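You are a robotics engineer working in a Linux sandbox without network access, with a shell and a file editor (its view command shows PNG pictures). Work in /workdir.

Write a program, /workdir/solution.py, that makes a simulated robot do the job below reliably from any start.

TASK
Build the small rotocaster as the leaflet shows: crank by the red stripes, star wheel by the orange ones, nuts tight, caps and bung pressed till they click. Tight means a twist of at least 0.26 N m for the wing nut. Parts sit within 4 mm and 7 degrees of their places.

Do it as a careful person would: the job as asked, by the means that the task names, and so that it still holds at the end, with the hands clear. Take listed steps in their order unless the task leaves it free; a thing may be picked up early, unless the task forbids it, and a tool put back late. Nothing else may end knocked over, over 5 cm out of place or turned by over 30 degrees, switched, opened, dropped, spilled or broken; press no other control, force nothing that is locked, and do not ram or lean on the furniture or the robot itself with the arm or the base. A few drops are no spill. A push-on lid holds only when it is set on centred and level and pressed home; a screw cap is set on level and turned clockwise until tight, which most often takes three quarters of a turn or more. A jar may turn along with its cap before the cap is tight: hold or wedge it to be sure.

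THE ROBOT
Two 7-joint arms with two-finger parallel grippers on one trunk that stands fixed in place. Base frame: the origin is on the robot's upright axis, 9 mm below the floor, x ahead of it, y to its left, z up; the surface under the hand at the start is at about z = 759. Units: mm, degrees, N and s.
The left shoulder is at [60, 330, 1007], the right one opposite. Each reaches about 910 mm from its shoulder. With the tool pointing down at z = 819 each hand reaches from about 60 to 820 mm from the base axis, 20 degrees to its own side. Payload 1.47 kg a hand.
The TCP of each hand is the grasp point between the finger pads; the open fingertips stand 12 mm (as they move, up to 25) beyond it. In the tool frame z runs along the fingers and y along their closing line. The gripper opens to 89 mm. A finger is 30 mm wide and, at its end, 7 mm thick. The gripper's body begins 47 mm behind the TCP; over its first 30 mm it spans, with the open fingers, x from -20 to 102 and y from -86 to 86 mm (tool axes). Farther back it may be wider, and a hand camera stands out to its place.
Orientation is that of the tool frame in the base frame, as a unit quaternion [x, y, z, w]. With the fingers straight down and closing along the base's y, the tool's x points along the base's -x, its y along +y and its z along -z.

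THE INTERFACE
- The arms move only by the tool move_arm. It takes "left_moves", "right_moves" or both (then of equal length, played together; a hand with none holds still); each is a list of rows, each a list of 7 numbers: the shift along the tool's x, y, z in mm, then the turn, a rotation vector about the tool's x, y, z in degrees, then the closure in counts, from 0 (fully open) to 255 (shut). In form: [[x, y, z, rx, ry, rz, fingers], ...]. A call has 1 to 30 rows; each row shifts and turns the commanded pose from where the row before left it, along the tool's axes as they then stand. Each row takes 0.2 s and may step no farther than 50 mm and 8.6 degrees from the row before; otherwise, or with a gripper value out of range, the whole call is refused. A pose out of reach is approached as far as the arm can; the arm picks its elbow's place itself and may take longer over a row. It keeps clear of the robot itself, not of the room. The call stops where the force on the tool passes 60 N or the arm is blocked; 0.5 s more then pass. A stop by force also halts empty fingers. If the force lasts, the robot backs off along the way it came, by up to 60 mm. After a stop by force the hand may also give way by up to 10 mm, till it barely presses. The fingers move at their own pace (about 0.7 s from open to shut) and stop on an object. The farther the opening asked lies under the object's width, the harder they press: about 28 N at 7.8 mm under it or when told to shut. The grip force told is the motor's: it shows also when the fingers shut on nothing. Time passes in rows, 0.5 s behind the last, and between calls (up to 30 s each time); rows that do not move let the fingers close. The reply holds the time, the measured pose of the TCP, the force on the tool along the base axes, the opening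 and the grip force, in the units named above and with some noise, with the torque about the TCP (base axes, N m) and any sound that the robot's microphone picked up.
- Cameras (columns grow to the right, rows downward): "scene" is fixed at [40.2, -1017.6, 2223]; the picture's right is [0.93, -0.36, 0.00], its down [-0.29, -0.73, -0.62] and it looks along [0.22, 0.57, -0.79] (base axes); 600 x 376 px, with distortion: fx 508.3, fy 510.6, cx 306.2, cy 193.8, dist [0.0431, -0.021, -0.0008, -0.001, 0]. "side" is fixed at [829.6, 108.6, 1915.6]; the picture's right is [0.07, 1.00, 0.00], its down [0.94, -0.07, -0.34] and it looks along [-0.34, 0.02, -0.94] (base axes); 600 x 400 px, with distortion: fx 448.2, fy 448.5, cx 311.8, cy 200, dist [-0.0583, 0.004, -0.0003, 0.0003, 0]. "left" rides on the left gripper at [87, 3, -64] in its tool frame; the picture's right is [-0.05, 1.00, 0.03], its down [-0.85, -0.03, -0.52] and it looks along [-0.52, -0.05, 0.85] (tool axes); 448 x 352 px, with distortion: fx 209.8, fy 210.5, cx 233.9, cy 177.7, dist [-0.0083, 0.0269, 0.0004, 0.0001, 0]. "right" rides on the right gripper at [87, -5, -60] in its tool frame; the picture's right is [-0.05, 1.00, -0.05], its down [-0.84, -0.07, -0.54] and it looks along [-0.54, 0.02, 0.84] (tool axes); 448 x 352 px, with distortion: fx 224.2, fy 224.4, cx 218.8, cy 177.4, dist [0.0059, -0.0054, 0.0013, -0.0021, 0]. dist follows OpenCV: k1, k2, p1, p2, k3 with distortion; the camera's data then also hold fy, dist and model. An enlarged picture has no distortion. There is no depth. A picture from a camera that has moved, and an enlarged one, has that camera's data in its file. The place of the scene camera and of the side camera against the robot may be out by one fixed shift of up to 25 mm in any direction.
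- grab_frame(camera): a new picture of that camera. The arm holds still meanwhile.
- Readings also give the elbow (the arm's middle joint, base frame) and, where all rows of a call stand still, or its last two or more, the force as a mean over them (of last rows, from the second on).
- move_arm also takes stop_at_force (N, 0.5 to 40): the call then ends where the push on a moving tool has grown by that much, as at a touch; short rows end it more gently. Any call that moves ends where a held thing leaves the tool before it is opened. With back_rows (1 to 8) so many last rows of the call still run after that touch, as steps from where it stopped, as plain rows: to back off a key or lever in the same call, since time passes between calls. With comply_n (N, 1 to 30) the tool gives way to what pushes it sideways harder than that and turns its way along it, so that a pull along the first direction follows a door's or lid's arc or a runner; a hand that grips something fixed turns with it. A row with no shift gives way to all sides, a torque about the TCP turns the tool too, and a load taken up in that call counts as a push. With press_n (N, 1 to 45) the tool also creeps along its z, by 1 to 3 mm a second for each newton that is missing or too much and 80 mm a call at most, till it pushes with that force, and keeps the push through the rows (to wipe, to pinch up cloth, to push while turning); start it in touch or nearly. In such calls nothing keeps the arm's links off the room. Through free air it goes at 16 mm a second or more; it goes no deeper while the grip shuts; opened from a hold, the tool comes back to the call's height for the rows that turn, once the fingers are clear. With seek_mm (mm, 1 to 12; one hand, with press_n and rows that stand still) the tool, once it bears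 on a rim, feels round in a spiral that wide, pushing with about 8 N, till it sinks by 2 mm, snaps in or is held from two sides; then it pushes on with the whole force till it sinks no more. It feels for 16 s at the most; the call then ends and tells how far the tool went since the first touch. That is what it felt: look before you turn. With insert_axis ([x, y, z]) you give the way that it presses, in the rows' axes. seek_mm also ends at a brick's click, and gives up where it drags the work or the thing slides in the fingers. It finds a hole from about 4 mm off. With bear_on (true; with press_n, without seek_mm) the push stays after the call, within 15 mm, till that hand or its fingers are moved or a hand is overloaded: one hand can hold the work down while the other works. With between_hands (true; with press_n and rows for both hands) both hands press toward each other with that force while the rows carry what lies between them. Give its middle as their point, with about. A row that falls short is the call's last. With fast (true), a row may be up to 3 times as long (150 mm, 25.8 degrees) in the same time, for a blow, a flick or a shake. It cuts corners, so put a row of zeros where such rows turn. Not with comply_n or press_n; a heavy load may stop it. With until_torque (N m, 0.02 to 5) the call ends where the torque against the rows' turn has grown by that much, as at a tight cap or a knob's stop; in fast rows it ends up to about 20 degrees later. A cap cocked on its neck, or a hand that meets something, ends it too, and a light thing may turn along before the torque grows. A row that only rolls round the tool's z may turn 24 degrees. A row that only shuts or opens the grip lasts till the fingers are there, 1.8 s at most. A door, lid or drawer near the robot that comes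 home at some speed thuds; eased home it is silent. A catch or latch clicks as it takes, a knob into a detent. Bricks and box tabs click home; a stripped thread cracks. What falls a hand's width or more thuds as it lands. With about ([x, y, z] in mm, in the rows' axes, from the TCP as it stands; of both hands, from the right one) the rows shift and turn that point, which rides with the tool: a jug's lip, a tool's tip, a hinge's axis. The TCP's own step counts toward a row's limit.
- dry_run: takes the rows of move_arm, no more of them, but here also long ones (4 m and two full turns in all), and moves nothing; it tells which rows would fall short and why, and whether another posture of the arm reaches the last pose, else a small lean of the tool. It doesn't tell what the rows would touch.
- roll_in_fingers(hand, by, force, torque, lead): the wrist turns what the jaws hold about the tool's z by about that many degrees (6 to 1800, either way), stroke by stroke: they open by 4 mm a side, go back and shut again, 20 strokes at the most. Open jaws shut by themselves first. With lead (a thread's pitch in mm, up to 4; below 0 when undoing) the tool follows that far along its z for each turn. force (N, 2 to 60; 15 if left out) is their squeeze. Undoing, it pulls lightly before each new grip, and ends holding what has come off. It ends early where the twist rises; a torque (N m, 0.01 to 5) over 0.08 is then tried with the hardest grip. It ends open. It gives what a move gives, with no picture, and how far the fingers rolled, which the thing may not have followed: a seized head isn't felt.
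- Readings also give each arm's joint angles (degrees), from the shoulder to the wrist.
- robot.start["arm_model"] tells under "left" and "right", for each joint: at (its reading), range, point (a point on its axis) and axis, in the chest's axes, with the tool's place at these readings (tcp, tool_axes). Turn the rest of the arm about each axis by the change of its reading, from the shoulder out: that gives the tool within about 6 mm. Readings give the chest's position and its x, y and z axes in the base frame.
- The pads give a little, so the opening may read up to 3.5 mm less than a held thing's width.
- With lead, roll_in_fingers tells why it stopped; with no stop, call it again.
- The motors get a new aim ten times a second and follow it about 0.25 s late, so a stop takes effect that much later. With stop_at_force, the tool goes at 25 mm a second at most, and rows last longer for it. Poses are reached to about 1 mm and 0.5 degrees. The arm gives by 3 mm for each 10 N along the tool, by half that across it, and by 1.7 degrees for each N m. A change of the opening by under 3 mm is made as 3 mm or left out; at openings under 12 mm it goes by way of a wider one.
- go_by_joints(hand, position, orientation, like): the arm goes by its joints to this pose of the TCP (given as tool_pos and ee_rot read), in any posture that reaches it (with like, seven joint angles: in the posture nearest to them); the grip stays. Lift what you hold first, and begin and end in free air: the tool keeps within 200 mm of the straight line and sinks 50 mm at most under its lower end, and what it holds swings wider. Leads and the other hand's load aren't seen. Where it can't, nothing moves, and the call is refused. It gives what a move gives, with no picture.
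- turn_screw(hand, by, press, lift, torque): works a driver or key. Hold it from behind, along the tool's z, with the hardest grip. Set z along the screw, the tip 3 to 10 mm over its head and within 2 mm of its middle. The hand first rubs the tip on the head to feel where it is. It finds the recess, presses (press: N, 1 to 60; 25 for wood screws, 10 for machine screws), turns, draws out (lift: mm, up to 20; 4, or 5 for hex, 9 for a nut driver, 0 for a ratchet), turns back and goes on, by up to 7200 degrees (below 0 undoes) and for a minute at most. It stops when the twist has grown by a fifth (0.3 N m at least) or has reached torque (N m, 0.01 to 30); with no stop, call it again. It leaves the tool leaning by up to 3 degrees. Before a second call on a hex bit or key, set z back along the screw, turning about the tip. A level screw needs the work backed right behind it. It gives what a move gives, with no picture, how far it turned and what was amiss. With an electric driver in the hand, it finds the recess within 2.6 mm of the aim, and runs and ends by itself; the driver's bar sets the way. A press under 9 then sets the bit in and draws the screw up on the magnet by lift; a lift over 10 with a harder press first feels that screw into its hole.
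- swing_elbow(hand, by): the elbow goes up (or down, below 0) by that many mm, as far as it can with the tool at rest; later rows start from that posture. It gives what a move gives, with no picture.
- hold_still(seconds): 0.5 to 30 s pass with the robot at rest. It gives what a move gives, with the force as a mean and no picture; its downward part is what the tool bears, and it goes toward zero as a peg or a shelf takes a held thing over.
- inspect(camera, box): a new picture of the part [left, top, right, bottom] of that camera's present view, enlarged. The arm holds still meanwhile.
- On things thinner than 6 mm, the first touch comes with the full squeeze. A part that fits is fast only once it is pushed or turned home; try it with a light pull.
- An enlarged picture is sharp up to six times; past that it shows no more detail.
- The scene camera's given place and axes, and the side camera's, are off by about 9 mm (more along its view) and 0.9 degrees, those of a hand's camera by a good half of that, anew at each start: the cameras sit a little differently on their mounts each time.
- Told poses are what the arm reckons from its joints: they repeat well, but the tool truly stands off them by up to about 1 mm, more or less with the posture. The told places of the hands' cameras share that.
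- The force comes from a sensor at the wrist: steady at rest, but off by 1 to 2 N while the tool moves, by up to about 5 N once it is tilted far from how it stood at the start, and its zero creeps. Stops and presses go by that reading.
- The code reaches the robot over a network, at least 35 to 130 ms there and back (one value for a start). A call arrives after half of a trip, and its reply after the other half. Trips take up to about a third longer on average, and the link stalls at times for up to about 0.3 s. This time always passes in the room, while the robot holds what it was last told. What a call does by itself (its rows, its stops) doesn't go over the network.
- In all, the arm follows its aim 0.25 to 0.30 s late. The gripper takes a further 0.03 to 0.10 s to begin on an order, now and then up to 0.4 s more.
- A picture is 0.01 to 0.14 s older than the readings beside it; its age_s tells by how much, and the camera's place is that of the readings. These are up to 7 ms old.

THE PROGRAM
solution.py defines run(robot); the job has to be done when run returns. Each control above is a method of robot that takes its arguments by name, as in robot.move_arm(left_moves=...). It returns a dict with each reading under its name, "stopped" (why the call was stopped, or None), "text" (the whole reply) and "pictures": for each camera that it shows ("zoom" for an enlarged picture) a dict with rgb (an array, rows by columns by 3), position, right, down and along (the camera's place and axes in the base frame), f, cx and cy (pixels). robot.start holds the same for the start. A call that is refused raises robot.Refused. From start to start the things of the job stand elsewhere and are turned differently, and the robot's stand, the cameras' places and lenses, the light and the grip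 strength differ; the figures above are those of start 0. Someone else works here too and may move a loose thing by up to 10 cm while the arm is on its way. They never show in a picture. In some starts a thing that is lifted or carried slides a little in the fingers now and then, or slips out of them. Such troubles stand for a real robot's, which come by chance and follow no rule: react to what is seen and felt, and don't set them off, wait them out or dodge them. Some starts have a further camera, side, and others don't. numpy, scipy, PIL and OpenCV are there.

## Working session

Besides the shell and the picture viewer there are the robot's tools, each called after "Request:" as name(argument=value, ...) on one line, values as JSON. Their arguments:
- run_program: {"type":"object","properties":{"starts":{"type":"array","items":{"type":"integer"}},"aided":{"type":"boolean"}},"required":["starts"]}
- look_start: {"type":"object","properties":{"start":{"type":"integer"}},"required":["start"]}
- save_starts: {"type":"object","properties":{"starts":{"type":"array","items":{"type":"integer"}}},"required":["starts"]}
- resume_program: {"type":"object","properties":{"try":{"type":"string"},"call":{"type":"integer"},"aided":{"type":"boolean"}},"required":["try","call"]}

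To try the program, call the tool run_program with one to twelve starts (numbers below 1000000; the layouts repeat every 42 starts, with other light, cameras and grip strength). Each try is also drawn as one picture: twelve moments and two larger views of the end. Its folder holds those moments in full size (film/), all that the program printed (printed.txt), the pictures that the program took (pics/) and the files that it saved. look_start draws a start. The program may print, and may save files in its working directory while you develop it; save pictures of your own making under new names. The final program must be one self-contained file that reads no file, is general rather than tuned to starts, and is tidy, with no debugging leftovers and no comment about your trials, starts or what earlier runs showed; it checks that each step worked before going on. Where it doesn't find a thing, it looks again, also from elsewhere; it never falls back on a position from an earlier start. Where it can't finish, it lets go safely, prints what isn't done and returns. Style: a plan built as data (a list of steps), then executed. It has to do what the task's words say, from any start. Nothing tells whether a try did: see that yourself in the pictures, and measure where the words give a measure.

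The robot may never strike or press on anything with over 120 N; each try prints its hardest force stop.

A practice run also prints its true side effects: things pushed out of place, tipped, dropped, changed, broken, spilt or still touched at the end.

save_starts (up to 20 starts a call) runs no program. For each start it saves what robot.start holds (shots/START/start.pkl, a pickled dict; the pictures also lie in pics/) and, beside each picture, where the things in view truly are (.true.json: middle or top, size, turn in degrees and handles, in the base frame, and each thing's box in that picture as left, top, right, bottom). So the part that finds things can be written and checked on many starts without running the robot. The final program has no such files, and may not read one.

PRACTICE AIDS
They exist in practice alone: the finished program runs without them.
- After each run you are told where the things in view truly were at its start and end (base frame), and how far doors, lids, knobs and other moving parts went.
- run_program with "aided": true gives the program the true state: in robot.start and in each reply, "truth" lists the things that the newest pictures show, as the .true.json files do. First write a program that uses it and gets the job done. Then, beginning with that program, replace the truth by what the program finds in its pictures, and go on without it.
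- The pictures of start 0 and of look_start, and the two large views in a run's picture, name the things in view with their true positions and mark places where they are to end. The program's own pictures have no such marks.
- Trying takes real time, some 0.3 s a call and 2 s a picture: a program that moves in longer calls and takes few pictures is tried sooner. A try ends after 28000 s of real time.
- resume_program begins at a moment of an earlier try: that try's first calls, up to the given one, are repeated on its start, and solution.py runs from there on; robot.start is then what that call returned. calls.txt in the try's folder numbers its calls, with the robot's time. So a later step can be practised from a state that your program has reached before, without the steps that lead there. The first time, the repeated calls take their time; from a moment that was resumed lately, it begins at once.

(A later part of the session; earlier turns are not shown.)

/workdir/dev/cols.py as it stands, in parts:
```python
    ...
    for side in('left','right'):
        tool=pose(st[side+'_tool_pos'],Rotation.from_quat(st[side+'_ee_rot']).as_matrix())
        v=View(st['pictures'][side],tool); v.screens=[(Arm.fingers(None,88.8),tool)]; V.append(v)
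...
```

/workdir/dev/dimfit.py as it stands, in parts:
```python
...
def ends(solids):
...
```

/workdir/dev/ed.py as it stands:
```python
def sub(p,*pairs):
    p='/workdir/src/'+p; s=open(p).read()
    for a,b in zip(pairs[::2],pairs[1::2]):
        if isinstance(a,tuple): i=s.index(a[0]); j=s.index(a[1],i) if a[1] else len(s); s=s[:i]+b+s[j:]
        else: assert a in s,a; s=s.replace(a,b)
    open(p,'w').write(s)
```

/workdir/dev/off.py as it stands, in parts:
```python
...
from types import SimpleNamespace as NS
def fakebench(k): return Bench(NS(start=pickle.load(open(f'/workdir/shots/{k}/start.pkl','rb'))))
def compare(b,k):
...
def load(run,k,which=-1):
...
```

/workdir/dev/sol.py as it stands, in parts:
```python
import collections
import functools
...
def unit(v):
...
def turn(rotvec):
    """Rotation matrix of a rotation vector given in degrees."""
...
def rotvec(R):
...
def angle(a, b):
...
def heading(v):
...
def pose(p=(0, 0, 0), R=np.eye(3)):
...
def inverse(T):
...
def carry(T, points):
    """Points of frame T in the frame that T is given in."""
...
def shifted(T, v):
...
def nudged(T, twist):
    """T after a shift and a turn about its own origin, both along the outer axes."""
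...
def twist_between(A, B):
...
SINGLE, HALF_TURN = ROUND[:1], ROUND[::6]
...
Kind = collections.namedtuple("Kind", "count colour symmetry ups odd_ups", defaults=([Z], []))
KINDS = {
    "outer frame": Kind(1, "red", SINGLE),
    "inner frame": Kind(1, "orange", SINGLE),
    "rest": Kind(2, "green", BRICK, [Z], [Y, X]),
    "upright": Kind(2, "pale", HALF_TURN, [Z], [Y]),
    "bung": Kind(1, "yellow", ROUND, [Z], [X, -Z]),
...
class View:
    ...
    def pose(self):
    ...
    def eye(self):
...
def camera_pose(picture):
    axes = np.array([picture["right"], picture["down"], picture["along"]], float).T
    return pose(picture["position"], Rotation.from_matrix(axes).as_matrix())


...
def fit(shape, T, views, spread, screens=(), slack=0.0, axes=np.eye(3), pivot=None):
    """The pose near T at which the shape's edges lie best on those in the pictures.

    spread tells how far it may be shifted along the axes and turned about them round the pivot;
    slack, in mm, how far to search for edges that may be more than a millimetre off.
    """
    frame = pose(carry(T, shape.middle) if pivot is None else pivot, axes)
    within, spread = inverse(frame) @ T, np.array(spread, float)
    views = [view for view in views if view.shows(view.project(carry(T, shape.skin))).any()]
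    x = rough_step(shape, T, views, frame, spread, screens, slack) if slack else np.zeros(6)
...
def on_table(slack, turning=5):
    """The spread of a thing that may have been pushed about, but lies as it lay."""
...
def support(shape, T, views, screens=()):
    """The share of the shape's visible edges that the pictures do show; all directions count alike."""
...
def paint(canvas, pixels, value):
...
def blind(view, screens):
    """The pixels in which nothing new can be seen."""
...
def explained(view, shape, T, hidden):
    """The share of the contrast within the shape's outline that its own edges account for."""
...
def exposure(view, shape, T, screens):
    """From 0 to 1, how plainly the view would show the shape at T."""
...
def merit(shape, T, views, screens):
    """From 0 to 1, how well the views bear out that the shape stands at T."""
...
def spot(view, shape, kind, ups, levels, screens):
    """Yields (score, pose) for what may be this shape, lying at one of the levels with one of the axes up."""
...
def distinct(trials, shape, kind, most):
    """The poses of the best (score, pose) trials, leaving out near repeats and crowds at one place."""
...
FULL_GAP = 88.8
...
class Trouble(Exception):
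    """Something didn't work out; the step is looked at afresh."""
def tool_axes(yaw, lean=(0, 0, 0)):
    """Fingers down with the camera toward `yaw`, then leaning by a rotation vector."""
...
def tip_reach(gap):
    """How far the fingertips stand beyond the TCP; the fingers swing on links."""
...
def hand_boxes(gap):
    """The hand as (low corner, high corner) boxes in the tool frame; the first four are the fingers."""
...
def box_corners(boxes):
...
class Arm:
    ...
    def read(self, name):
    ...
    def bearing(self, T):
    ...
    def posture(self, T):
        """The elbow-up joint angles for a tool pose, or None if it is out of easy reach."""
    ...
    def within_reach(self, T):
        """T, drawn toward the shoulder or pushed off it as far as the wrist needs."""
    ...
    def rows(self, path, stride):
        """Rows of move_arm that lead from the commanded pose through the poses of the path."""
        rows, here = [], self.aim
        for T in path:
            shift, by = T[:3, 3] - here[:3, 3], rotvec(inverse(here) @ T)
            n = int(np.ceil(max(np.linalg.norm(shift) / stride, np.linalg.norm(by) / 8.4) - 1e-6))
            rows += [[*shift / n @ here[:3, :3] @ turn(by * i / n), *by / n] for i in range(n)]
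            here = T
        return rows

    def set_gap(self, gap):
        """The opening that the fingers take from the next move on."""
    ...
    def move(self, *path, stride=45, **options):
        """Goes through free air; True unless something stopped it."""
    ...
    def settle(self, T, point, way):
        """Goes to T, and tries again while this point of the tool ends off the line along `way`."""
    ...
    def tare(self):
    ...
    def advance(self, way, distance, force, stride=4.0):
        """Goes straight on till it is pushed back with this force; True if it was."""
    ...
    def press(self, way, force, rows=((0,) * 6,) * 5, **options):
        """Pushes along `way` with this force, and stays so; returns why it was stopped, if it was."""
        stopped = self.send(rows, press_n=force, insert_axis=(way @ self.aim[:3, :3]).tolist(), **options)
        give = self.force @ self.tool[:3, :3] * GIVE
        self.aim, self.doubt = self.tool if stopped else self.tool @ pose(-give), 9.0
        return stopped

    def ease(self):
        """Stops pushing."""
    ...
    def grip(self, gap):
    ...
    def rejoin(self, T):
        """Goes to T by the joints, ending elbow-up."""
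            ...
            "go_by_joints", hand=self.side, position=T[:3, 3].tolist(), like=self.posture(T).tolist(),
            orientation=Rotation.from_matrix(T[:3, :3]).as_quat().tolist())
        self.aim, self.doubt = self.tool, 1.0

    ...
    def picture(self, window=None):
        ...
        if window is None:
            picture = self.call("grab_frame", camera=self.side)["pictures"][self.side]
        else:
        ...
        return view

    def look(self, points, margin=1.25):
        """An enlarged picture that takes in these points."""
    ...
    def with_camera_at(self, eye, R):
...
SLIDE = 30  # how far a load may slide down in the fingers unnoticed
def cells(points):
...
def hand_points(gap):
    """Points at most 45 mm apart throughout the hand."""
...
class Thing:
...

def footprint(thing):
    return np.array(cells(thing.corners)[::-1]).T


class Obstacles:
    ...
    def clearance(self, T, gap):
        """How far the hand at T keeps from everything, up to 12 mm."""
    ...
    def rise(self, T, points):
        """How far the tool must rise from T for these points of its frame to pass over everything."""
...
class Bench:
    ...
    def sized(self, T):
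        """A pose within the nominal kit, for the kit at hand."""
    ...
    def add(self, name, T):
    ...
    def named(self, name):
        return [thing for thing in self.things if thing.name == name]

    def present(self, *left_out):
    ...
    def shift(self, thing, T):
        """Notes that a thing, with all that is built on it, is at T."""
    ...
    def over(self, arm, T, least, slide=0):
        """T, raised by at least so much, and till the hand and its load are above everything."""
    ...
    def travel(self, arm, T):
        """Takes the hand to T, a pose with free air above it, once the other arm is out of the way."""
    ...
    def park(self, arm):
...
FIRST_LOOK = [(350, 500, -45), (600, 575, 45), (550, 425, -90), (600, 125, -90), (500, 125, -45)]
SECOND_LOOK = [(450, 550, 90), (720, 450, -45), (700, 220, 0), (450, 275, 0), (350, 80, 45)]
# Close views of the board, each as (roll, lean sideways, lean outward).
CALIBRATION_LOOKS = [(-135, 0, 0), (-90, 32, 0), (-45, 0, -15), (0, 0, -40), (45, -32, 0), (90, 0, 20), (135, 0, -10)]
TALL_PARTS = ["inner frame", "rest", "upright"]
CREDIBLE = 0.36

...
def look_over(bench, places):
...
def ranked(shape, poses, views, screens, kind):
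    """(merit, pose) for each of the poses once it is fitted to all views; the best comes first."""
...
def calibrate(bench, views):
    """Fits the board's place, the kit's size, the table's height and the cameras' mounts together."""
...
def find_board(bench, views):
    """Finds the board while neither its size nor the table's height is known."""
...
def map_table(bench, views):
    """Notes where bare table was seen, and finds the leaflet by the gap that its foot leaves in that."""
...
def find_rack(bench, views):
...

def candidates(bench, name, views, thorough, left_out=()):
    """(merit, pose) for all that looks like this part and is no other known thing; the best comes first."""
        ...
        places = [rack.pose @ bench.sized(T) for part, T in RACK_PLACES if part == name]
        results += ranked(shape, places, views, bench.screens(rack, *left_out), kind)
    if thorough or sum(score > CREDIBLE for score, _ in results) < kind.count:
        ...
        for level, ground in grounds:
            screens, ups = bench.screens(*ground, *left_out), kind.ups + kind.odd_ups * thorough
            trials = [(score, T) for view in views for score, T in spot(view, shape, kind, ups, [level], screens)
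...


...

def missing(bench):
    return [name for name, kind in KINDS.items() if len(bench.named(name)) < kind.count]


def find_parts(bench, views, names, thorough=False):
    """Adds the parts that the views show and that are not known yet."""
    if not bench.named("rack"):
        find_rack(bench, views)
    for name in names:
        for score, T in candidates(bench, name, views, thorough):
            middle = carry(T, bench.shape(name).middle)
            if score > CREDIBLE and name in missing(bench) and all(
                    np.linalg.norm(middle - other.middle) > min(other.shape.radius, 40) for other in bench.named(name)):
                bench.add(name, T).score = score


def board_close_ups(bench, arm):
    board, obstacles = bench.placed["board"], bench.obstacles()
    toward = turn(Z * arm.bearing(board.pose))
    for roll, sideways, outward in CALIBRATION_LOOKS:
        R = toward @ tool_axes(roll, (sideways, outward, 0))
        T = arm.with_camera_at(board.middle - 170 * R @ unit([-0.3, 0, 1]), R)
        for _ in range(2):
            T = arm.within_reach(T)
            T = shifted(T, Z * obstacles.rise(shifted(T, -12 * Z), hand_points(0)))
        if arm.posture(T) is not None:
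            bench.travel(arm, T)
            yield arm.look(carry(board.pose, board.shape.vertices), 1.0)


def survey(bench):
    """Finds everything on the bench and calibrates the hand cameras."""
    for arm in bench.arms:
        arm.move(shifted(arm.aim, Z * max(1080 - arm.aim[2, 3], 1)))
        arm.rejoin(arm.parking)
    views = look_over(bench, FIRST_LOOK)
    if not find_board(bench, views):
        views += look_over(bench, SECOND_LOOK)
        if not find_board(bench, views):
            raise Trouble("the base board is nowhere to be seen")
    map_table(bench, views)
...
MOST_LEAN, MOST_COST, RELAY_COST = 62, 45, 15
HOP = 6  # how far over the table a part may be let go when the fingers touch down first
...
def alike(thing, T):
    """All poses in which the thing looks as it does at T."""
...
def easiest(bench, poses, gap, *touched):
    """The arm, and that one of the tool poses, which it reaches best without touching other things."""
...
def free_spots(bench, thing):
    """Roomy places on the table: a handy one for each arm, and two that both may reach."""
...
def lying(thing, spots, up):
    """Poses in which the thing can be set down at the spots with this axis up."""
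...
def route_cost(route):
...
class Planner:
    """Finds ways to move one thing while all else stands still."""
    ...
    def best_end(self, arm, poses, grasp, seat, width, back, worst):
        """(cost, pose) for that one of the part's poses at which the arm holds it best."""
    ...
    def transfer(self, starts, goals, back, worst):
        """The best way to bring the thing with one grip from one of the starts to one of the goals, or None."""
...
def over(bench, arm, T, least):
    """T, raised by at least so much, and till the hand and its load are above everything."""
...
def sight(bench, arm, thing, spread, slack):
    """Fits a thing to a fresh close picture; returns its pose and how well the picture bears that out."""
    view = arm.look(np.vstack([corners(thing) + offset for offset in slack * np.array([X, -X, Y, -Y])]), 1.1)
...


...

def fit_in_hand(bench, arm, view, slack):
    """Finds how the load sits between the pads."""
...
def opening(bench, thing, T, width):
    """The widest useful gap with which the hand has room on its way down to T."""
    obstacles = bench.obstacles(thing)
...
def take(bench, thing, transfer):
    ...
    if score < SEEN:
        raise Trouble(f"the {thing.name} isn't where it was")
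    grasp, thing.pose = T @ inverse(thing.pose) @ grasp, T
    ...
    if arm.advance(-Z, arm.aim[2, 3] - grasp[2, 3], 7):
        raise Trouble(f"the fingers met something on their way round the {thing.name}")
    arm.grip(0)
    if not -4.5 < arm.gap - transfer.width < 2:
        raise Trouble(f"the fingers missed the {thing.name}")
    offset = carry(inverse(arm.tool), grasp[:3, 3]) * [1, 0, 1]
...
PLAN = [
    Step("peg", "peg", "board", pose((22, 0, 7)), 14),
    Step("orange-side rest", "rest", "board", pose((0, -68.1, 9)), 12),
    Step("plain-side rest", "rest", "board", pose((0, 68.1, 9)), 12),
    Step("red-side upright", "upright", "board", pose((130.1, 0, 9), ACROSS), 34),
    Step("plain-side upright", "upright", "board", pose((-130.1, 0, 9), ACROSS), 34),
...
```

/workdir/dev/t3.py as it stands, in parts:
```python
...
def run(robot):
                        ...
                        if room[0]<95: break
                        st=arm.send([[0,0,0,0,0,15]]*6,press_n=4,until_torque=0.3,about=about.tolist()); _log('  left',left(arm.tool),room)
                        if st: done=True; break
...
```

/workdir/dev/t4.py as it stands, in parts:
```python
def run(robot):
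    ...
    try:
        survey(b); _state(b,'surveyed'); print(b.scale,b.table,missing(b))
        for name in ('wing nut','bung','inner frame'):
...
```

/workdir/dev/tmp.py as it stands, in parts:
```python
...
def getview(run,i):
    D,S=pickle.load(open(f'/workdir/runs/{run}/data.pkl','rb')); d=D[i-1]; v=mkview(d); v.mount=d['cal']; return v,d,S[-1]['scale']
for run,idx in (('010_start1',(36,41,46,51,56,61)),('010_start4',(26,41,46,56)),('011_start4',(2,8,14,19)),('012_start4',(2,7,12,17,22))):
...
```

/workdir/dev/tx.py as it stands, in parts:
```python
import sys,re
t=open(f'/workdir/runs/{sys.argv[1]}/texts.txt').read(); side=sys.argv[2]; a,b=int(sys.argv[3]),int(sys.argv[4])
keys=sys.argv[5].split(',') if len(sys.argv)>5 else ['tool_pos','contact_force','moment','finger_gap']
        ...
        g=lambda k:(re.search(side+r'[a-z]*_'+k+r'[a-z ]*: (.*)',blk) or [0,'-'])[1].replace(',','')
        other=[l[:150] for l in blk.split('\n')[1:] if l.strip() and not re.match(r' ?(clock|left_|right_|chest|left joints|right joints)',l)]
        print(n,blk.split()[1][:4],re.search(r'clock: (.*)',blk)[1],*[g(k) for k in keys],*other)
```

```bash
cd /workdir && python3 - <<'E'
import sys; sys.path.insert(0,'dev')
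from ed import sub
sub('f_survey.py',
'# Close views of the board, each as (roll, lean sideways, lean outward).\n','# Close views, each as (roll, lean sideways, lean outward).\nCLOSE_LOOKS = [(-90, 18, -8), (0, 0, -38), (90, -18, -8)]\n',
'CREDIBLE = 0.36','CREDIBLE, FAINT = 0.36, 0.12',
('def missing',None),'''def missing(bench):
    return [name for name, kind in KINDS.items() if len(bench.named(name)) < kind.count]


def is_new(bench, name, T):
    middle = carry(T, bench.shape(name).middle)
    return name in missing(bench) and all(
        np.linalg.norm(middle - other.middle) > min(other.shape.radius, 40) for other in bench.named(name))


def find_parts(bench, views, names, thorough=False):
    """Adds the parts that the views show and that are not known yet."""
    if not bench.named("rack"):
        find_rack(bench, views)
    for name in names:
        for score, T in candidates(bench, name, views, thorough):
            if score > CREDIBLE and is_new(bench, name, T):
                bench.add(name, T)


def close_ups(bench, arm, points, looks, distance, margin):
    """Yields enlarged pictures of the points from several sides."""
    middle, obstacles = (points.min(0) + points.max(0)) / 2, bench.obstacles()
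    arm.set_gap(0)
    for roll, sideways, outward in looks:
        R = turn(Z * arm.bearing(pose(middle))) @ tool_axes(roll, (sideways, outward, 0))
        T = arm.with_camera_at(middle - distance * R @ unit([-0.3, 0, 1]), R)
        for _ in range(2):
            T = arm.within_reach(T)
            T = shifted(T, Z * obstacles.rise(shifted(T, -12 * Z), hand_points(0)))
        if arm.posture(T) is not None:
            bench.travel(arm, T)
            yield arm.look(points, margin)


def survey(bench):
    """Finds everything on the bench and calibrates the hand cameras."""
    for arm in bench.arms:
        arm.move(shifted(arm.aim, Z * max(1080 - arm.aim[2, 3], 1)))
        arm.rejoin(arm.parking)
    views = look_over(bench, FIRST_LOOK)
    if not find_board(bench, views):
        views += look_over(bench, SECOND_LOOK)
        if not find_board(bench, views):
            raise Trouble("the base board is nowhere to be seen")
    map_table(bench, views)
    find_parts(bench, views, TALL_PARTS)
    corners = bench.placed["board"].corners
    close = [view for arm in bench.arms[::-1] for view in close_ups(bench, arm, corners, CALIBRATION_LOOKS, 170, 1.0)]
    for _ in range(2):
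        calibrate(bench, views + close)
    del bench.things[1:]
    map_table(bench, views)
    find_parts(bench, views, KINDS)
    for thing in bench.things:
        if thing.name in KINDS:
            paint(bench.bare, footprint(thing, 15), 1)
    for name in missing(bench):
        views += search(bench, name, views)


def nearest_arm(bench, point):
    return min(bench.arms, key=lambda arm: np.linalg.norm(point - arm.shoulder) - 120 * (arm is bench.active))


def examine(bench, thing):
    """Looks at a thing from several sides and works out how it lies, be that askew; returns the merit of that."""
    shape, screens, random = thing.shape, bench.screens(thing), np.random.default_rng(0)
    around = thing.middle + (shape.radius + 25) * np.vstack([np.eye(3), -np.eye(3)])
    views = list(close_ups(bench, nearest_arm(bench, thing.middle), around, CLOSE_LOOKS, 150 + shape.radius, 1.3))
    best = 0.0
    for wildness in [0] + [0.1, 0.3, 1, 1, 3, 3] * 20:
        middle = pose(shape.middle)
        T = nudged(thing.pose @ middle, random.normal(0, np.repeat([6 * min(wildness, 1), 40 * wildness], 3)))
        T = T @ inverse(middle)
        for slack in (10, 3):
            T = fit(shape, T, views, np.repeat([0.4, 25 / shape.radius], 3) * slack, screens, slack)
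        score = merit(shape, T, views, screens) * (carry(T, shape.vertices)[:, 2].min() > bench.table - 3)
        if score > best:
            best, thing.pose = score, T
        if best > CREDIBLE and support(shape, thing.pose, views, screens) > 0.7:
            break
    return best


def take_stock(bench, views):
    """Follows the loose things that the views show, and forgets those that have left their places."""
    for thing in bench.present():
        screens = bench.screens(thing, *bench.named("rack"))
        plain = [view for view in views if exposure(view, thing.shape, thing.pose, screens) > 0.6]
        if plain and not thing.host and thing.name in KINDS:
            T = fit(thing.shape, thing.pose, plain, on_table(3), screens, 6)
            if support(thing.shape, T, plain, bench.screens(thing)) < 0.4 and merit(thing.shape, T, plain, screens) < 0.25:
                bench.things.remove(thing)
    find_parts(bench, views, missing(bench))


def search(bench, name, known_views=(), near=None):
    """Searches for a part, first near where it was last; returns the new views."""
    views, rejected = [], []
    for places in (None, SECOND_LOOK, FIRST_LOOK):
        if name not in missing(bench):
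            break
        if places:
            views += look_over(bench, places)
        elif near is not None:
            ground = [*near[:2], bench.table] + 200 * np.array([X, -X, Y, -Y])
            views += close_ups(bench, nearest_arm(bench, near), ground, CLOSE_LOOKS, 400, 3)
        if views:
            take_stock(bench, views)
        found = candidates(bench, name, [*known_views, *views], True) if name in missing(bench) else []
        tried = len(rejected)
        for score, T in found:
            fresh = all(np.linalg.norm(T[:3, 3] - point) > 20 for point in rejected)
            if score > FAINT and fresh and len(rejected) < tried + 2 and is_new(bench, name, T):
                thing = bench.add(name, T)
                if examine(bench, thing) < CREDIBLE:
                    bench.things.remove(thing)
                    rejected.append(T[:3, 3])
    return views


def find_build(bench):
    """Finds the board again, with all that is built on it."""
    board, kind = bench.placed["board"], Kind(1, "red", SINGLE)
    views = list(close_ups(bench, nearest_arm(bench, board.middle), board.corners, CLOSE_LOOKS, 450, 3))
    trials = [trial for view in views for trial in spot(view, board.shape, kind, [Z], [bench.table], [])]
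    score, T = ranked(board.shape, [board.pose, *distinct(trials, board.shape, kind, 4)], views, [], kind)[0]
    if score < FAINT:
        raise Trouble("the base board can't be made out")
    bench.shift(board, T)
    take_stock(bench, views)
''',
'def candidates(bench, name, views, thorough, left_out=()):','def candidates(bench, name, views, thorough):',
'bench.screens(rack, *left_out)','bench.screens(rack)','bench.screens(*ground, *left_out)','bench.screens(*ground)')
sub('e_bench.py','''def footprint(thing):
    return np.array(cells(thing.corners)[::-1]).T
''','''def footprint(thing, margin=0):
    """The cells under a thing's corners, as pixels of a map."""
    return np.array(cells(thing.corners + margin * unit((thing.corners - thing.middle) * [1, 1, 0]))[::-1]).T
''','''        return [thing for thing in self.things if thing.name == name]''','''        return [thing for thing in self.present() if thing.name == name]''')
E
cat > src/h_handling.py <<'E'
# ---------------------------------------------------------------------------
# Taking, carrying and putting in
# ---------------------------------------------------------------------------

SEEN = 0.5
# Where a part is tried, one after the other: mm along the line of sight and across it.
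PECKS = [(0, 0), (0, 0), (1, 0), (-1, 0), (0, 0.9), (0, -0.9), (2, 0), (-2, 0), (1, 1), (-1, -1), (1, -1), (-1, 1)]


def sight(bench, arm, thing, spread, slack):
    """Fits a thing to a fresh close picture; returns its pose and how well the picture bears that out."""
    view = arm.look(np.vstack([thing.corners + offset for offset in slack * np.array([X, -X, Y, -Y])]), 1.1)
    screens = bench.screens(thing)
    T = fit(thing.shape, thing.pose, [view], spread, screens, slack)
    return T, support(thing.shape, T, [view], screens)


def fit_in_hand(bench, arm, view):
    """Finds how the load sits between the pads; it may have slid down or swung in them."""
    thing, tool, screens = arm.load, view.carrier, bench.screens(arm.load)
    pads, hidden = tool @ pose(Z * (tip_reach(arm.gap) - 6)), blind(view, [])
    within = inverse(pads) @ tool @ arm.hold

    def trial(slide, swing, spread, slack):
        T = nudged(pads, [0, 0, -slide, *tool[:3, 1] * swing]) @ within
        T = fit(thing.shape, T, [view], spread, screens, slack, tool[:3, :3], pads[:3, 3])
        moved, borne = (T @ inverse(within) - pads)[:3, 3], support(thing.shape, T, [view], screens)
        oddness = 0.03 * max(moved[2], 0) + 0.02 * np.log1p(np.linalg.norm(moved)) + 0.004 * slack
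        return borne * explained(view, thing.shape, T, hidden) ** 0.5 - oddness, borne, T

    trials = [trial(0, 0, [0.8, 0.5, 0.4, 0.2, 0.5, 0.2], 2), trial(1, 0, [1, 0.5, 2, 0.3, 4, 0.3], 6)]
    for slide, swing in itertools.product(range(0, 45, 5), (0, -12, 12, -25, 25)):
        if max(score for score, _, _ in trials) < (0.85 if slide < 10 and not swing else 0.7):
            trials.append(trial(slide, swing, [1.5 + slide / 8, 0.5, 2.5, 0.5, 5, 0.5], 7))
    _, borne, T = max(trials, key=lambda entry: entry[0])
    if borne < SEEN:
        raise Trouble(f"the {thing.name} can't be made out in the hand")
    thing.pose, arm.hold = T, inverse(tool) @ T


def check_hold(bench, arm):
    corners = carry(arm.tool @ arm.hold, arm.load.shape.vertices)
    fit_in_hand(bench, arm, arm.look(np.vstack([corners, corners - 15 * Z]), 1.3))


def opening(bench, thing, T, width):
    """The widest useful gap with which the hand has room on its way down to T."""
    obstacles = bench.obstacles(thing)
    gaps = [min(width + extra, FULL_GAP) for extra in (20, 14, 9, 6)]
    return max(gaps, key=lambda gap: min((gap - width) / 2, *(
        obstacles.clearance(shifted(T, Z * up), gap) + 0.01 * gap for up in (0, 15, 35))))


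def withdraw(bench, arm):
    arm.move(shifted(arm.aim, Z * 20), stride=8)
    arm.move(shifted(arm.aim, Z * 20), bench.over(arm, arm.aim, 35))


def take(bench, thing, transfer):
    """Picks a thing up; False if it turns out to lie so that the transfer must be planned anew."""
    arm, grasp = transfer.arm, transfer.start @ inverse(transfer.hold)
    arm.set_gap(transfer.width + 30)
    bench.travel(arm, bench.over(arm, grasp, 50))
    T, score = sight(bench, arm, thing, on_table(4), 7)
    if score < SEEN:
        thing.astray = True
        raise Trouble(f"the {thing.name} isn't where it was")
    moved = np.abs(carry(T, thing.shape.vertices) - thing.corners).max()
    grasp, thing.pose = T @ inverse(thing.pose) @ grasp, T
    if moved > 6 or bench.obstacles(thing).clearance(grasp, min(transfer.width + 6, FULL_GAP)) < 0.3:
        return False
    arm.set_gap(opening(bench, thing, grasp, transfer.width))
    fingertips = carry(grasp, box_corners(hand_boxes(transfer.width)[:2]))[:, 2].min()
    arm.settle(shifted(grasp, Z * (thing.corners[:, 2].max() + 8 - fingertips)), Z * 20, -Z)
    if arm.advance(-Z, arm.aim[2, 3] - grasp[2, 3], 5, 3):
        if arm.tool[2, 3] - grasp[2, 3] > 2.5:
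            raise Trouble(f"the fingers met something on their way round the {thing.name}")
        arm.move(shifted(arm.aim, Z * (1 + tip_reach(transfer.width) - tip_reach(arm.gap))))
    arm.grip(0)
    if not max(transfer.width - 4.5, 1.5) < arm.gap < transfer.width + 2:
        arm.grip(opening(bench, thing, arm.tool, max(arm.gap, transfer.width)))
        raise Trouble(f"the fingers missed the {thing.name}")
    arm.hold = shifted(transfer.hold, carry(inverse(arm.tool), grasp[:3, 3]) * [1, 0, 1])
    arm.load, arm.held_gap = thing, arm.gap
    arm.move(shifted(arm.aim, Z * 30), stride=10)
    return True


def let_go(bench, arm):
    thing, arm.load = arm.load, None
    thing.pose = arm.tool @ arm.hold
    arm.grip(opening(bench, thing, arm.tool, arm.gap + 1))
    withdraw(bench, arm)


def set_down(bench, arm, T):
    """Sets the load down on the table, in the pose T or below it."""
    thing = arm.load
    bench.travel(arm, bench.over(arm, T @ inverse(arm.hold), 25, SLIDE))
    with contextlib.suppress(Trouble):
        check_hold(bench, arm)
    poised = shifted(T @ inverse(arm.hold), Z * 6)
    arm.move(bench.over(arm, poised, 15))
    arm.advance(-Z, arm.aim[2, 3] - poised[2, 3], 3)
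    arm.advance(-Z, HOP + 12, 2.5, 1.2)
    let_go(bench, arm)
    thing.pose = shifted(T, (thing.pose - T)[:3, 3] * [1, 1, 0])
    thing.pose[2, 3] += bench.table - thing.corners[:, 2].min()


def put_aside(bench, arm):
    """Sets the load down at a free spot, however it sits in the hand."""
    thing, kind, seat = arm.load, KINDS[arm.load.name], inverse(arm.hold)
    planner, spots = Planner(bench, thing), free_spots(bench, thing)
    for hop, up in itertools.product((HOP, 3 * HOP), kind.ups + kind.odd_ups):
        poses = [shifted(U, Z * hop) for T in lying(thing, spots, up) for U in alike(thing, T)]
        cost, T = planner.best_end(arm, np.reshape(poses, (-1, 4, 4)), seat, seat, arm.gap, 0 * Z, MOST_COST)
        if cost < np.inf:
            return set_down(bench, arm, T)
    raise Trouble(f"there is no room to set the {thing.name} down")


def way_back(bench, step):
    """From its place, the level stretch that a part comes in by."""
    return bench.placed[step.host].pose[:3, :3] @ step.way * [-1, -1, 0] * (step.depth + 8) * (step.way[2] == 0)


def fetch(bench, step):
    """Gets the step's part into a hand, gripped so that it can be put in; returns that transfer."""
    for _ in range(8):
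        goal, route, thing = bench.placed[step.host].pose @ bench.sized(step.at), [], None
        planners = [Planner(bench, part) for part in bench.named(step.part) if not part.host]
        for legs, good_enough in ((1, 0), (2, 30), (3, 1000)):
            for planner in planners if route_cost(route) > good_enough else ():
                better = planner.route([goal], way_back(bench, step), legs, route_cost(route))
                route, thing = (better, planner.thing) if better else (route, thing)
        if not route:
            for planner in planners:
                planner.thing.astray = True
            raise Trouble(f"no {step.part} lies so that it can be taken")
        if take(bench, thing, route[0]):
            if len(route) == 1:
                return route[0]
            set_down(bench, route[0].arm, route[0].goal)
    raise Trouble(f"no good grip on the {step.part} was found")


def host_in(bench, view, host, place):
    """The host's pose as the view shows it, truest near this place within it."""
    tilt = np.clip(12 / host.shape.radius, 0.05, 0.3)
    return fit(host.shape, host.pose, [view], [1, 1, 0.5, tilt, tilt, 0.3], bench.screens(host), 3,
               pivot=(host.pose @ place)[:3, 3])


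def line_up(bench, arm, step, place):
    """Looks at the load and its host together; returns the tool pose that puts the one in its place."""
    host, skin = bench.placed[step.host], arm.load.shape.skin
    ahead = carry(place, skin) @ step.way
    leading = skin[ahead > ahead.max() - 28]
    mouth = shifted(place, -step.way * step.depth)
    view = arm.look(np.vstack([carry(arm.tool @ arm.hold, leading), carry(host.pose @ mouth, leading)]), 1.6)
    fit_in_hand(bench, arm, view)
    return host_in(bench, view, host, place) @ place @ inverse(arm.hold)


def feel_in(arm, home, way, force):
    """Eases the load along `way` toward the tool pose `home`; returns how far short of that it ends."""
    def short():
        return (home - arm.tool)[:3, 3] @ way

    arm.tare()
    for _ in range(8):
        arm.advance(way, short() + 3, 3, 1.5)
        before = short()
        if before > -2.5 or way[2] > -0.5:
            arm.press(way, force)
        sideways = arm.force - way * (arm.force @ way)
        if before - short() < 0.6 or short() < 0.5:
            break
        arm.move(shifted(arm.tool, sideways * 0.05), stride=3)
    return short()


def insert(bench, step, transfer):
    """Brings the load into its place, and keeps hold of it."""
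    arm, host, thing = transfer.arm, bench.placed[step.host], transfer.arm.load
    place, depth, finish = inverse(host.pose) @ transfer.goal, step.depth * bench.scale, FINISHES[step.finish]

    def poised():
        return host.pose @ shifted(place, -step.way * (depth + 5)) @ inverse(arm.hold)

    bench.travel(arm, bench.over(arm, poised(), 25, SLIDE))
    check_hold(bench, arm)
    T, score = sight(bench, arm, host, on_table(3, 1), 8)
    if score < 0.8 * SEEN:
        bench.doubted = True
        raise Trouble(f"the {host.name} isn't where it was")
    bench.shift(host, T)
    way, home = host.pose[:3, :3] @ step.way, host.pose @ place @ inverse(arm.hold)
    if arm.posture(poised()) is None or bench.obstacles(thing).clearance(shifted(home, Z), arm.gap) < 0.1:
        raise Trouble(f"the {thing.name} has shifted too far in the fingers")
    arm.move(bench.over(arm, poised(), 15))
    arm.move(shifted(poised(), Z * (arm.aim - poised())[2, 3]))
    if arm.advance(-Z, (arm.aim - poised())[2, 3], 4):
        raise Trouble(f"the {thing.name} met something on its way down")
    arm.heard = ""
    for along, across in PECKS:
        home = line_up(bench, arm, step, place)
        aside = unit(np.cross(way, thing.middle - (arm.tool @ arm.mount)[:3, 3]))
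        home = shifted(home, along * np.cross(aside, way) + across * aside)
        arm.settle(shifted(home, -way * (depth + 3)), arm.hold[:3, 3], way)
        short = feel_in(arm, home, way, finish.nudge)
        arm.ease()
        if short < finish.proud:
            miss = twist_between(line_up(bench, arm, step, place) @ arm.hold, thing.pose)
            if -miss[:3] @ way < finish.proud + 1 and np.linalg.norm(miss[3:]) < 6:
                thing.host, thing.place, bench.placed[step.label] = host, place, thing
                return
        arm.move(shifted(arm.aim, -way * (depth + 5 - min(short, depth))), stride=4)
    raise Trouble(f"the {thing.name} won't go in")
E
cat > src/hh_finishing.py <<'E'
# ---------------------------------------------------------------------------
# Making parts fast, and checking them
# ---------------------------------------------------------------------------

TIGHT = 0.26


def check(bench, step):
    """Looks from where the hand is whether the part sits in its place; returns how far short of it it is."""
    thing, host = bench.placed[step.label], bench.placed[step.host]
    view = bench.active.look(thing.corners, 1.8)
    screens = bench.screens(thing)
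    T = fit(thing.shape, thing.pose, [view], np.repeat([1.5, min(80 / thing.shape.radius, 2)], 3), screens, 5)
    thing.pose = T
    miss = twist_between(host_in(bench, view, host, thing.place) @ thing.place, T)
    if support(thing.shape, T, [view], screens) < SEEN or np.linalg.norm(miss[:3]) > 4 or np.linalg.norm(miss[3:]) > 5:
        seen = examine(bench, thing) > CREDIBLE
        miss = min((twist_between(host.pose @ thing.place, U) for U in alike(thing, thing.pose)), key=np.linalg.norm)
        if not seen or np.linalg.norm(miss[:3]) > 5 or np.linalg.norm(miss[3:]) > 6.5:
            thing.host, thing.astray = None, not seen
            del bench.placed[step.label]
            raise Trouble(f"the {thing.name} doesn't sit in its place")
    thing.pose = nudged(host.pose @ thing.place, miss * [1, 1, 0, 0, 0, 1])
    return -miss[:3] @ host.pose[:3, :3] @ step.way


def release(bench, step):
    if bench.active.load:
        let_go(bench, bench.active)
        check(bench, step)


def press_home(bench, step):
    """Presses on the part with the shut fingers till it clicks."""
    clicked = "snap" in bench.active.heard
    release(bench, step)
    thing = bench.placed[step.label]
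    top, poses = carry(thing.pose, Z * thing.shape.vertices[:, 2].max()), []
    for yaw, lean, axis in itertools.product(range(0, 360, 90), (0, -10, 10, -20, 20), (X, Y)):
        R = tool_axes(heading(thing.pose[:3, 0]) + yaw) @ turn(axis * lean)
        tip = [*-np.sign(R[2, :2].round(2)) * (14, 6), tip_reach(0)]
        poses.append(pose(top - R @ tip, R))
    arm, T = easiest(bench, poses, 0, thing)
    arm.set_gap(0)
    bench.travel(arm, bench.over(arm, T, 20))
    arm.grip(0)
    arm.settle(shifted(T, Z * 7), Z * 20, -Z)
    arm.tare()
    arm.heard = ""
    arm.advance(-Z, 11, 4, 1.5)
    for force in (15, 25, 35, 45, 45):
        arm.press(-Z, force)
        if clicked or "snap" in arm.heard:
            break
    arm.ease()
    arm.move(shifted(arm.aim, Z * 10), stride=5)
    arm.set_gap(60)
    withdraw(bench, arm)
    if check(bench, step) > 1.2 and not (clicked or "snap" in arm.heard):
        raise Trouble(f"the {thing.name} didn't click")


def push_home(bench, step):
    """Lets the frames spring back before it lets go of a part on an axle."""
    arm = bench.active
    if arm.load:
        arm.press(bench.placed[step.host].pose[:3, :3] @ step.way, 1.5, [[0] * 6] * 10)
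        arm.ease()
    release(bench, step)


def screw_down(bench, step):
    release(bench, step)


# How a part is made fast, how hard it is nudged into its place before, and how proud of that it may stand then.
Finish = collections.namedtuple("Finish", "action nudge proud")
FINISHES = {"set": Finish(release, 7, 2), "click": Finish(press_home, 6, 3.8),
            "push": Finish(push_home, 7, 2.5), "screw": Finish(screw_down, 4, 11)}
E
cat >> src/i_plan.py <<'E'
ATTEMPTS = 7


def recover(bench):
    """After trouble, brings the working hand into free air, empty."""
    arm = bench.active
    if arm:
        withdraw(bench, arm)
        if arm.load:
            put_aside(bench, arm)


def catch_up(bench, step):
    """Finds again whatever is no longer where it was."""
    if bench.doubted:
        find_build(bench)
        bench.doubted = False
    for thing in [thing for thing in bench.things if thing.astray]:
        bench.things.remove(thing)
        search(bench, thing.name, near=thing.middle)
    if step.label not in bench.placed and all(part.host for part in bench.named(step.part)):
        search(bench, step.part)


def carry_out(bench, step):
    """Does one step, trying afresh after trouble; True if it is done."""
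    for attempt in range(ATTEMPTS):
        try:
            if attempt:
                recover(bench)
            catch_up(bench, step)
            if step.label not in bench.placed:
                insert(bench, step, fetch(bench, step))
            FINISHES[step.finish].action(bench, step)
            return True
        except Trouble as trouble:
            print(f"{step.label}: {trouble}")
    return False


def run(robot):
    bench, undone = Bench(robot), list(PLAN)
    try:
        survey(bench)
        while undone and carry_out(bench, undone[0]):
            del undone[0]
        recover(bench)
        bench.park(bench.active)
    except Trouble as trouble:
        print(trouble)
    print("Not done: " + ", ".join(step.label for step in undone) if undone else "The rotocaster is built.")
E
sed -i 's/^import collections$/import collections\nimport contextlib/' src/a_geometry.py
cat > dev/log.py <<'E'
import pickle,time as _t,traceback as _tb,os as _os,re as _re,builtins as _bi
_T0=_t.time(); _V=[]; _S=[]; _N=[0]
def _log(*a):
    with open('log.txt','a') as f: _bi.print(f'[{_t.time()-_T0:.0f}s c{_N[0]} p{len(_V)}]',*[round(float(x),2) if isinstance(x,(float,np.floating)) else x for x in a],file=f)
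def print(*a): _log('PRINT',*a); _bi.print(f'c{_N[0]}',*a)
np.set_printoptions(precision=2,suppress=True,linewidth=200)
class _Robot:
    def __init__(s,r,start): s.r=r; s.start=start; s.Refused=r.Refused
    def __getattr__(s,n):
        def f(**k):
            if _os.path.exists('/workdir/STOP') or _t.time()-_T0>_LIMIT: raise RuntimeError('stopped')
            try: o=getattr(s.r,n)(**k)
            except s.Refused as e: _log(' REFUSED',n,str(e)[:200]); raise
            _N[0]+=1
            with open('texts.txt','a') as g: _bi.print(_N[0],n,{a:b for a,b in k.items() if 'moves' not in a},'\n',o['text'],file=g)
            if n in('grab_frame','inspect'): return o
            side=k.get('hand') or ('left' if 'left_moves' in k else 'right')
            known=('left_','right_','chest','clock','text','pictures','stopped','left joints','right joints','truth')
            extra={a:str(v)[:170] for a,v in o.items() if not a.startswith(known)}
            opt={a:b for a,b in k.items() if 'moves' not in a and a not in('hand','insert_axis','position','like','orientation','about')}
            if o.get('stopped') or extra or 'press_n' in opt or 'until_torque' in opt or n!='move_arm':
                _log('  ',n[:4],side[0],opt,'->',(o.get('stopped') or '')[:110],extra or '',np.array(o[side+'_tool_pos']),'F',np.array(o[side+'_contact_force']),'M',np.array(o[side+'_moment']),'g',o[side+'_finger_gap'])
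            return o
        return f
_pic=Arm.picture
def _picture(self,window=None):
    v=_pic(self,window); v.number=len(_V)
    _V.append(dict(name='wide' if window is None else 'zoom',side=self.side,K=v.K,rgb=v.rgb.round().clip(0,255).astype(np.uint8),carrier=v.carrier,mount=self.told_mount,cal=self.mount,gap=self.gap,things=[(t.name,t.pose) for t in _B[0].things],hold=self.hold if self.load else None,fits=[]))
    return v
Arm.picture=_picture
def _note(tag,thing,T,U,view):
    d=_V[view.number]; d['fits'].append((thing.name,T,U)); p=carry(T,thing.shape.middle); R=view.carrier[:3,:3]
    _log('   '+tag,thing.name,((carry(U@inverse(T),p)-p)@R).round(1),(rotvec(U@inverse(T))@R).round(1),'sup',support(thing.shape,U,[view],_B[0].screens(thing)))
def _wrap(name):
    def deco(g):
        f=globals()[name]; globals()[name]=lambda *a,**k: g(f,*a,**k)
    return deco
_look=Arm.look; _L=[None]
def _look2(self,*a): _L[0]=_look(self,*a); return _L[0]
Arm.look=_look2
@_wrap('sight')
def _(f,b,arm,t,*a):
    r=f(b,arm,t,*a); _note('sight',t,t.pose,r[0],_L[0]); return r
@_wrap('fit_in_hand')
def _(f,b,arm,v):
    T=v.carrier@arm.hold
    try: return f(b,arm,v)
    finally: _note('hand',arm.load,T,v.carrier@arm.hold,v)
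@_wrap('host_in')
def _(f,b,v,host,place):
    U=f(b,v,host,place); _note('host',host,host.pose,U,v); return U
@_wrap('feel_in')
def _(f,*a):
    r=f(*a); _log('  SHORT',r); return r
@_wrap('take')
def _(f,b,t,p):
    _log(' take',t.name,p.arm.side,p.cost,[int(round(angle((T@inverse(p.hold))[:3,2],-Z))) for T in(p.start,p.goal)],'w',p.width,t.middle.round()); return f(b,t,p)
@_wrap('set_down')
def _(f,b,arm,T): _log(' set_down',T[:3,3].round()); return f(b,arm,T)
@_wrap('examine')
def _(f,b,t):
    T=t.pose; r=f(b,t); _log(' examine',t.name,r,t.middle.round(1),t.pose[2,:3])
    for d in _V[-3:]: d['fits'].append((t.name,T,t.pose))
    return r
@_wrap('candidates')
def _(f,b,n,v,th):
    r=f(b,n,v,th)
    if th or _S: _log(' cand',n,th,*[(round(float(s),2),T[:3,3].round().astype(int).tolist()) for s,T in r[:4]])
    return r
@_wrap('check')
def _(f,b,step,*a):
    t=b.placed[step.label]; T=t.pose; n=len(_V)
    r=f(b,step,*a); rel=inverse(t.host.pose)@t.pose; _V[n]['fits'].append((t.name,T,t.pose))
    _log('  CHECK short',r,(rel[:3,3]-t.place[:3,3]).round(1),rotvec(rel@inverse(t.place)).round(1)); return r
@_wrap('carry_out')
def _(f,b,step):
    if RESUME and PLAN.index(step)<_AT[0]: return True
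    if step.label==UNTIL: raise RuntimeError('until')
    _AT[0]=PLAN.index(step); _state(b,step.label); return f(b,step)
@_wrap('insert')
def _(f,b,step,p):
    f(b,step,p); _state(b)
@_wrap('recover')
def _(f,b):
    f(b); _state(b)
@_wrap('survey')
def _(f,b):
    if not RESUME: f(b); _log('surveyed',b.scale,b.table,missing(b))
_B=[None]; _AT=[0]
class _P(pickle.Pickler):
    def persistent_id(s,o):
        if isinstance(o,_Robot): return 'robot'
        if isinstance(o,Shape): return 'shape'
        if isinstance(o,View): return 'view'
        if isinstance(o,type) and o.__name__ in('Bench','Arm','Thing'): return o.__name__
class _U(pickle.Unpickler):
    def persistent_load(s,i): return globals().get(i) if i[0].isupper() else None
def _state(b,label=''):
    import io,zlib; f=io.BytesIO(); sh,b.shapes=b.shapes,{}; _P(f).dump(b); b.shapes=sh
    _S.append(dict(label=label,step=_AT[0],bench=zlib.compress(f.getvalue(),1),scale=b.scale,table=b.table,call=_N[0],pic=len(_V)))
    _log('== STATE',label) if label else _log('  (state)')
def _thaw(s,fresh):
    import io,zlib; b=_U(io.BytesIO(zlib.decompress(s['bench']))).load()
    for t in b.things:
        t.shape=b.shape(t.name); t.__dict__={**Thing(t.name,t.shape,t.pose).__dict__,**t.__dict__}
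    for a,o in zip(b.arms,fresh.arms): a.robot,a.lens=o.robot,o.lens; a.__dict__={**o.__dict__,**a.__dict__}
    b.__dict__={**fresh.__dict__,**b.__dict__}
    return b
_run=run; _init=Bench.__init__
def _init2(self,robot):
    _init(self,robot); _B[0]=self
    if RESUME:
        s=[s for s in pickle.load(open(f'/workdir/runs/{RESUME[0]}/states.pkl','rb')) if s['call']==RESUME[1]][-1]
        self.__dict__=_thaw(s,self).__dict__; _N[0]=s['call']; _AT[0]=s['step']
Bench.__init__=_init2
RESUME=UNTIL=None; _LIMIT=3000
def run(robot):
    start=pickle.load(open(f'/workdir/runs/{RESUME[0]}/start.pkl','rb')) if RESUME else robot.start
    pickle.dump(dict(start),open('start.pkl','wb'))
    try: _run(_Robot(robot,start))
    except Exception: _log(_tb.format_exc()); print(_tb.format_exc()[-300:])
    finally:
        _state(_B[0],'end'); pickle.dump((_V,_S),open('data.pkl','wb')); pickle.dump(_S,open('states.pkl','wb')); print('real',round(_t.time()-_T0),'cpu',round(_t.process_time()),'pics',len(_V))
E
cat > dev/build.py <<'E'
import glob,sys,os
os.chdir('/workdir')
def text(): return '\n\n'.join(open(f).read() for f in sorted(glob.glob('/workdir/src/*.py')))
if __name__=='__main__':
    t=text()
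    open('dev/sol.py','w').write(t)
    open('dev/soldev.py','w').write(t+'\n\n'+open('dev/log.py').read())
    for f in sys.argv[1:]: t+='\n\n'+(f if '=' in f else open(f).read())
    open('solution.py','w').write(t)
E
python3 dev/build.py dev/log.py "UNTIL='second wing nut'" "_LIMIT=1800" && python3 -c "import solution" && python3 -m pyflakes dev/sol.py 2>/dev/null; df -h /workdir | tail -1; du -sh runs; free -g | head -2
```

```text
/dev/vda        252G  2.3G   79G   3% /
748M	runs
               total        used        free      shared  buff/cache   available
Mem:               3           0           3           0           0           3
```

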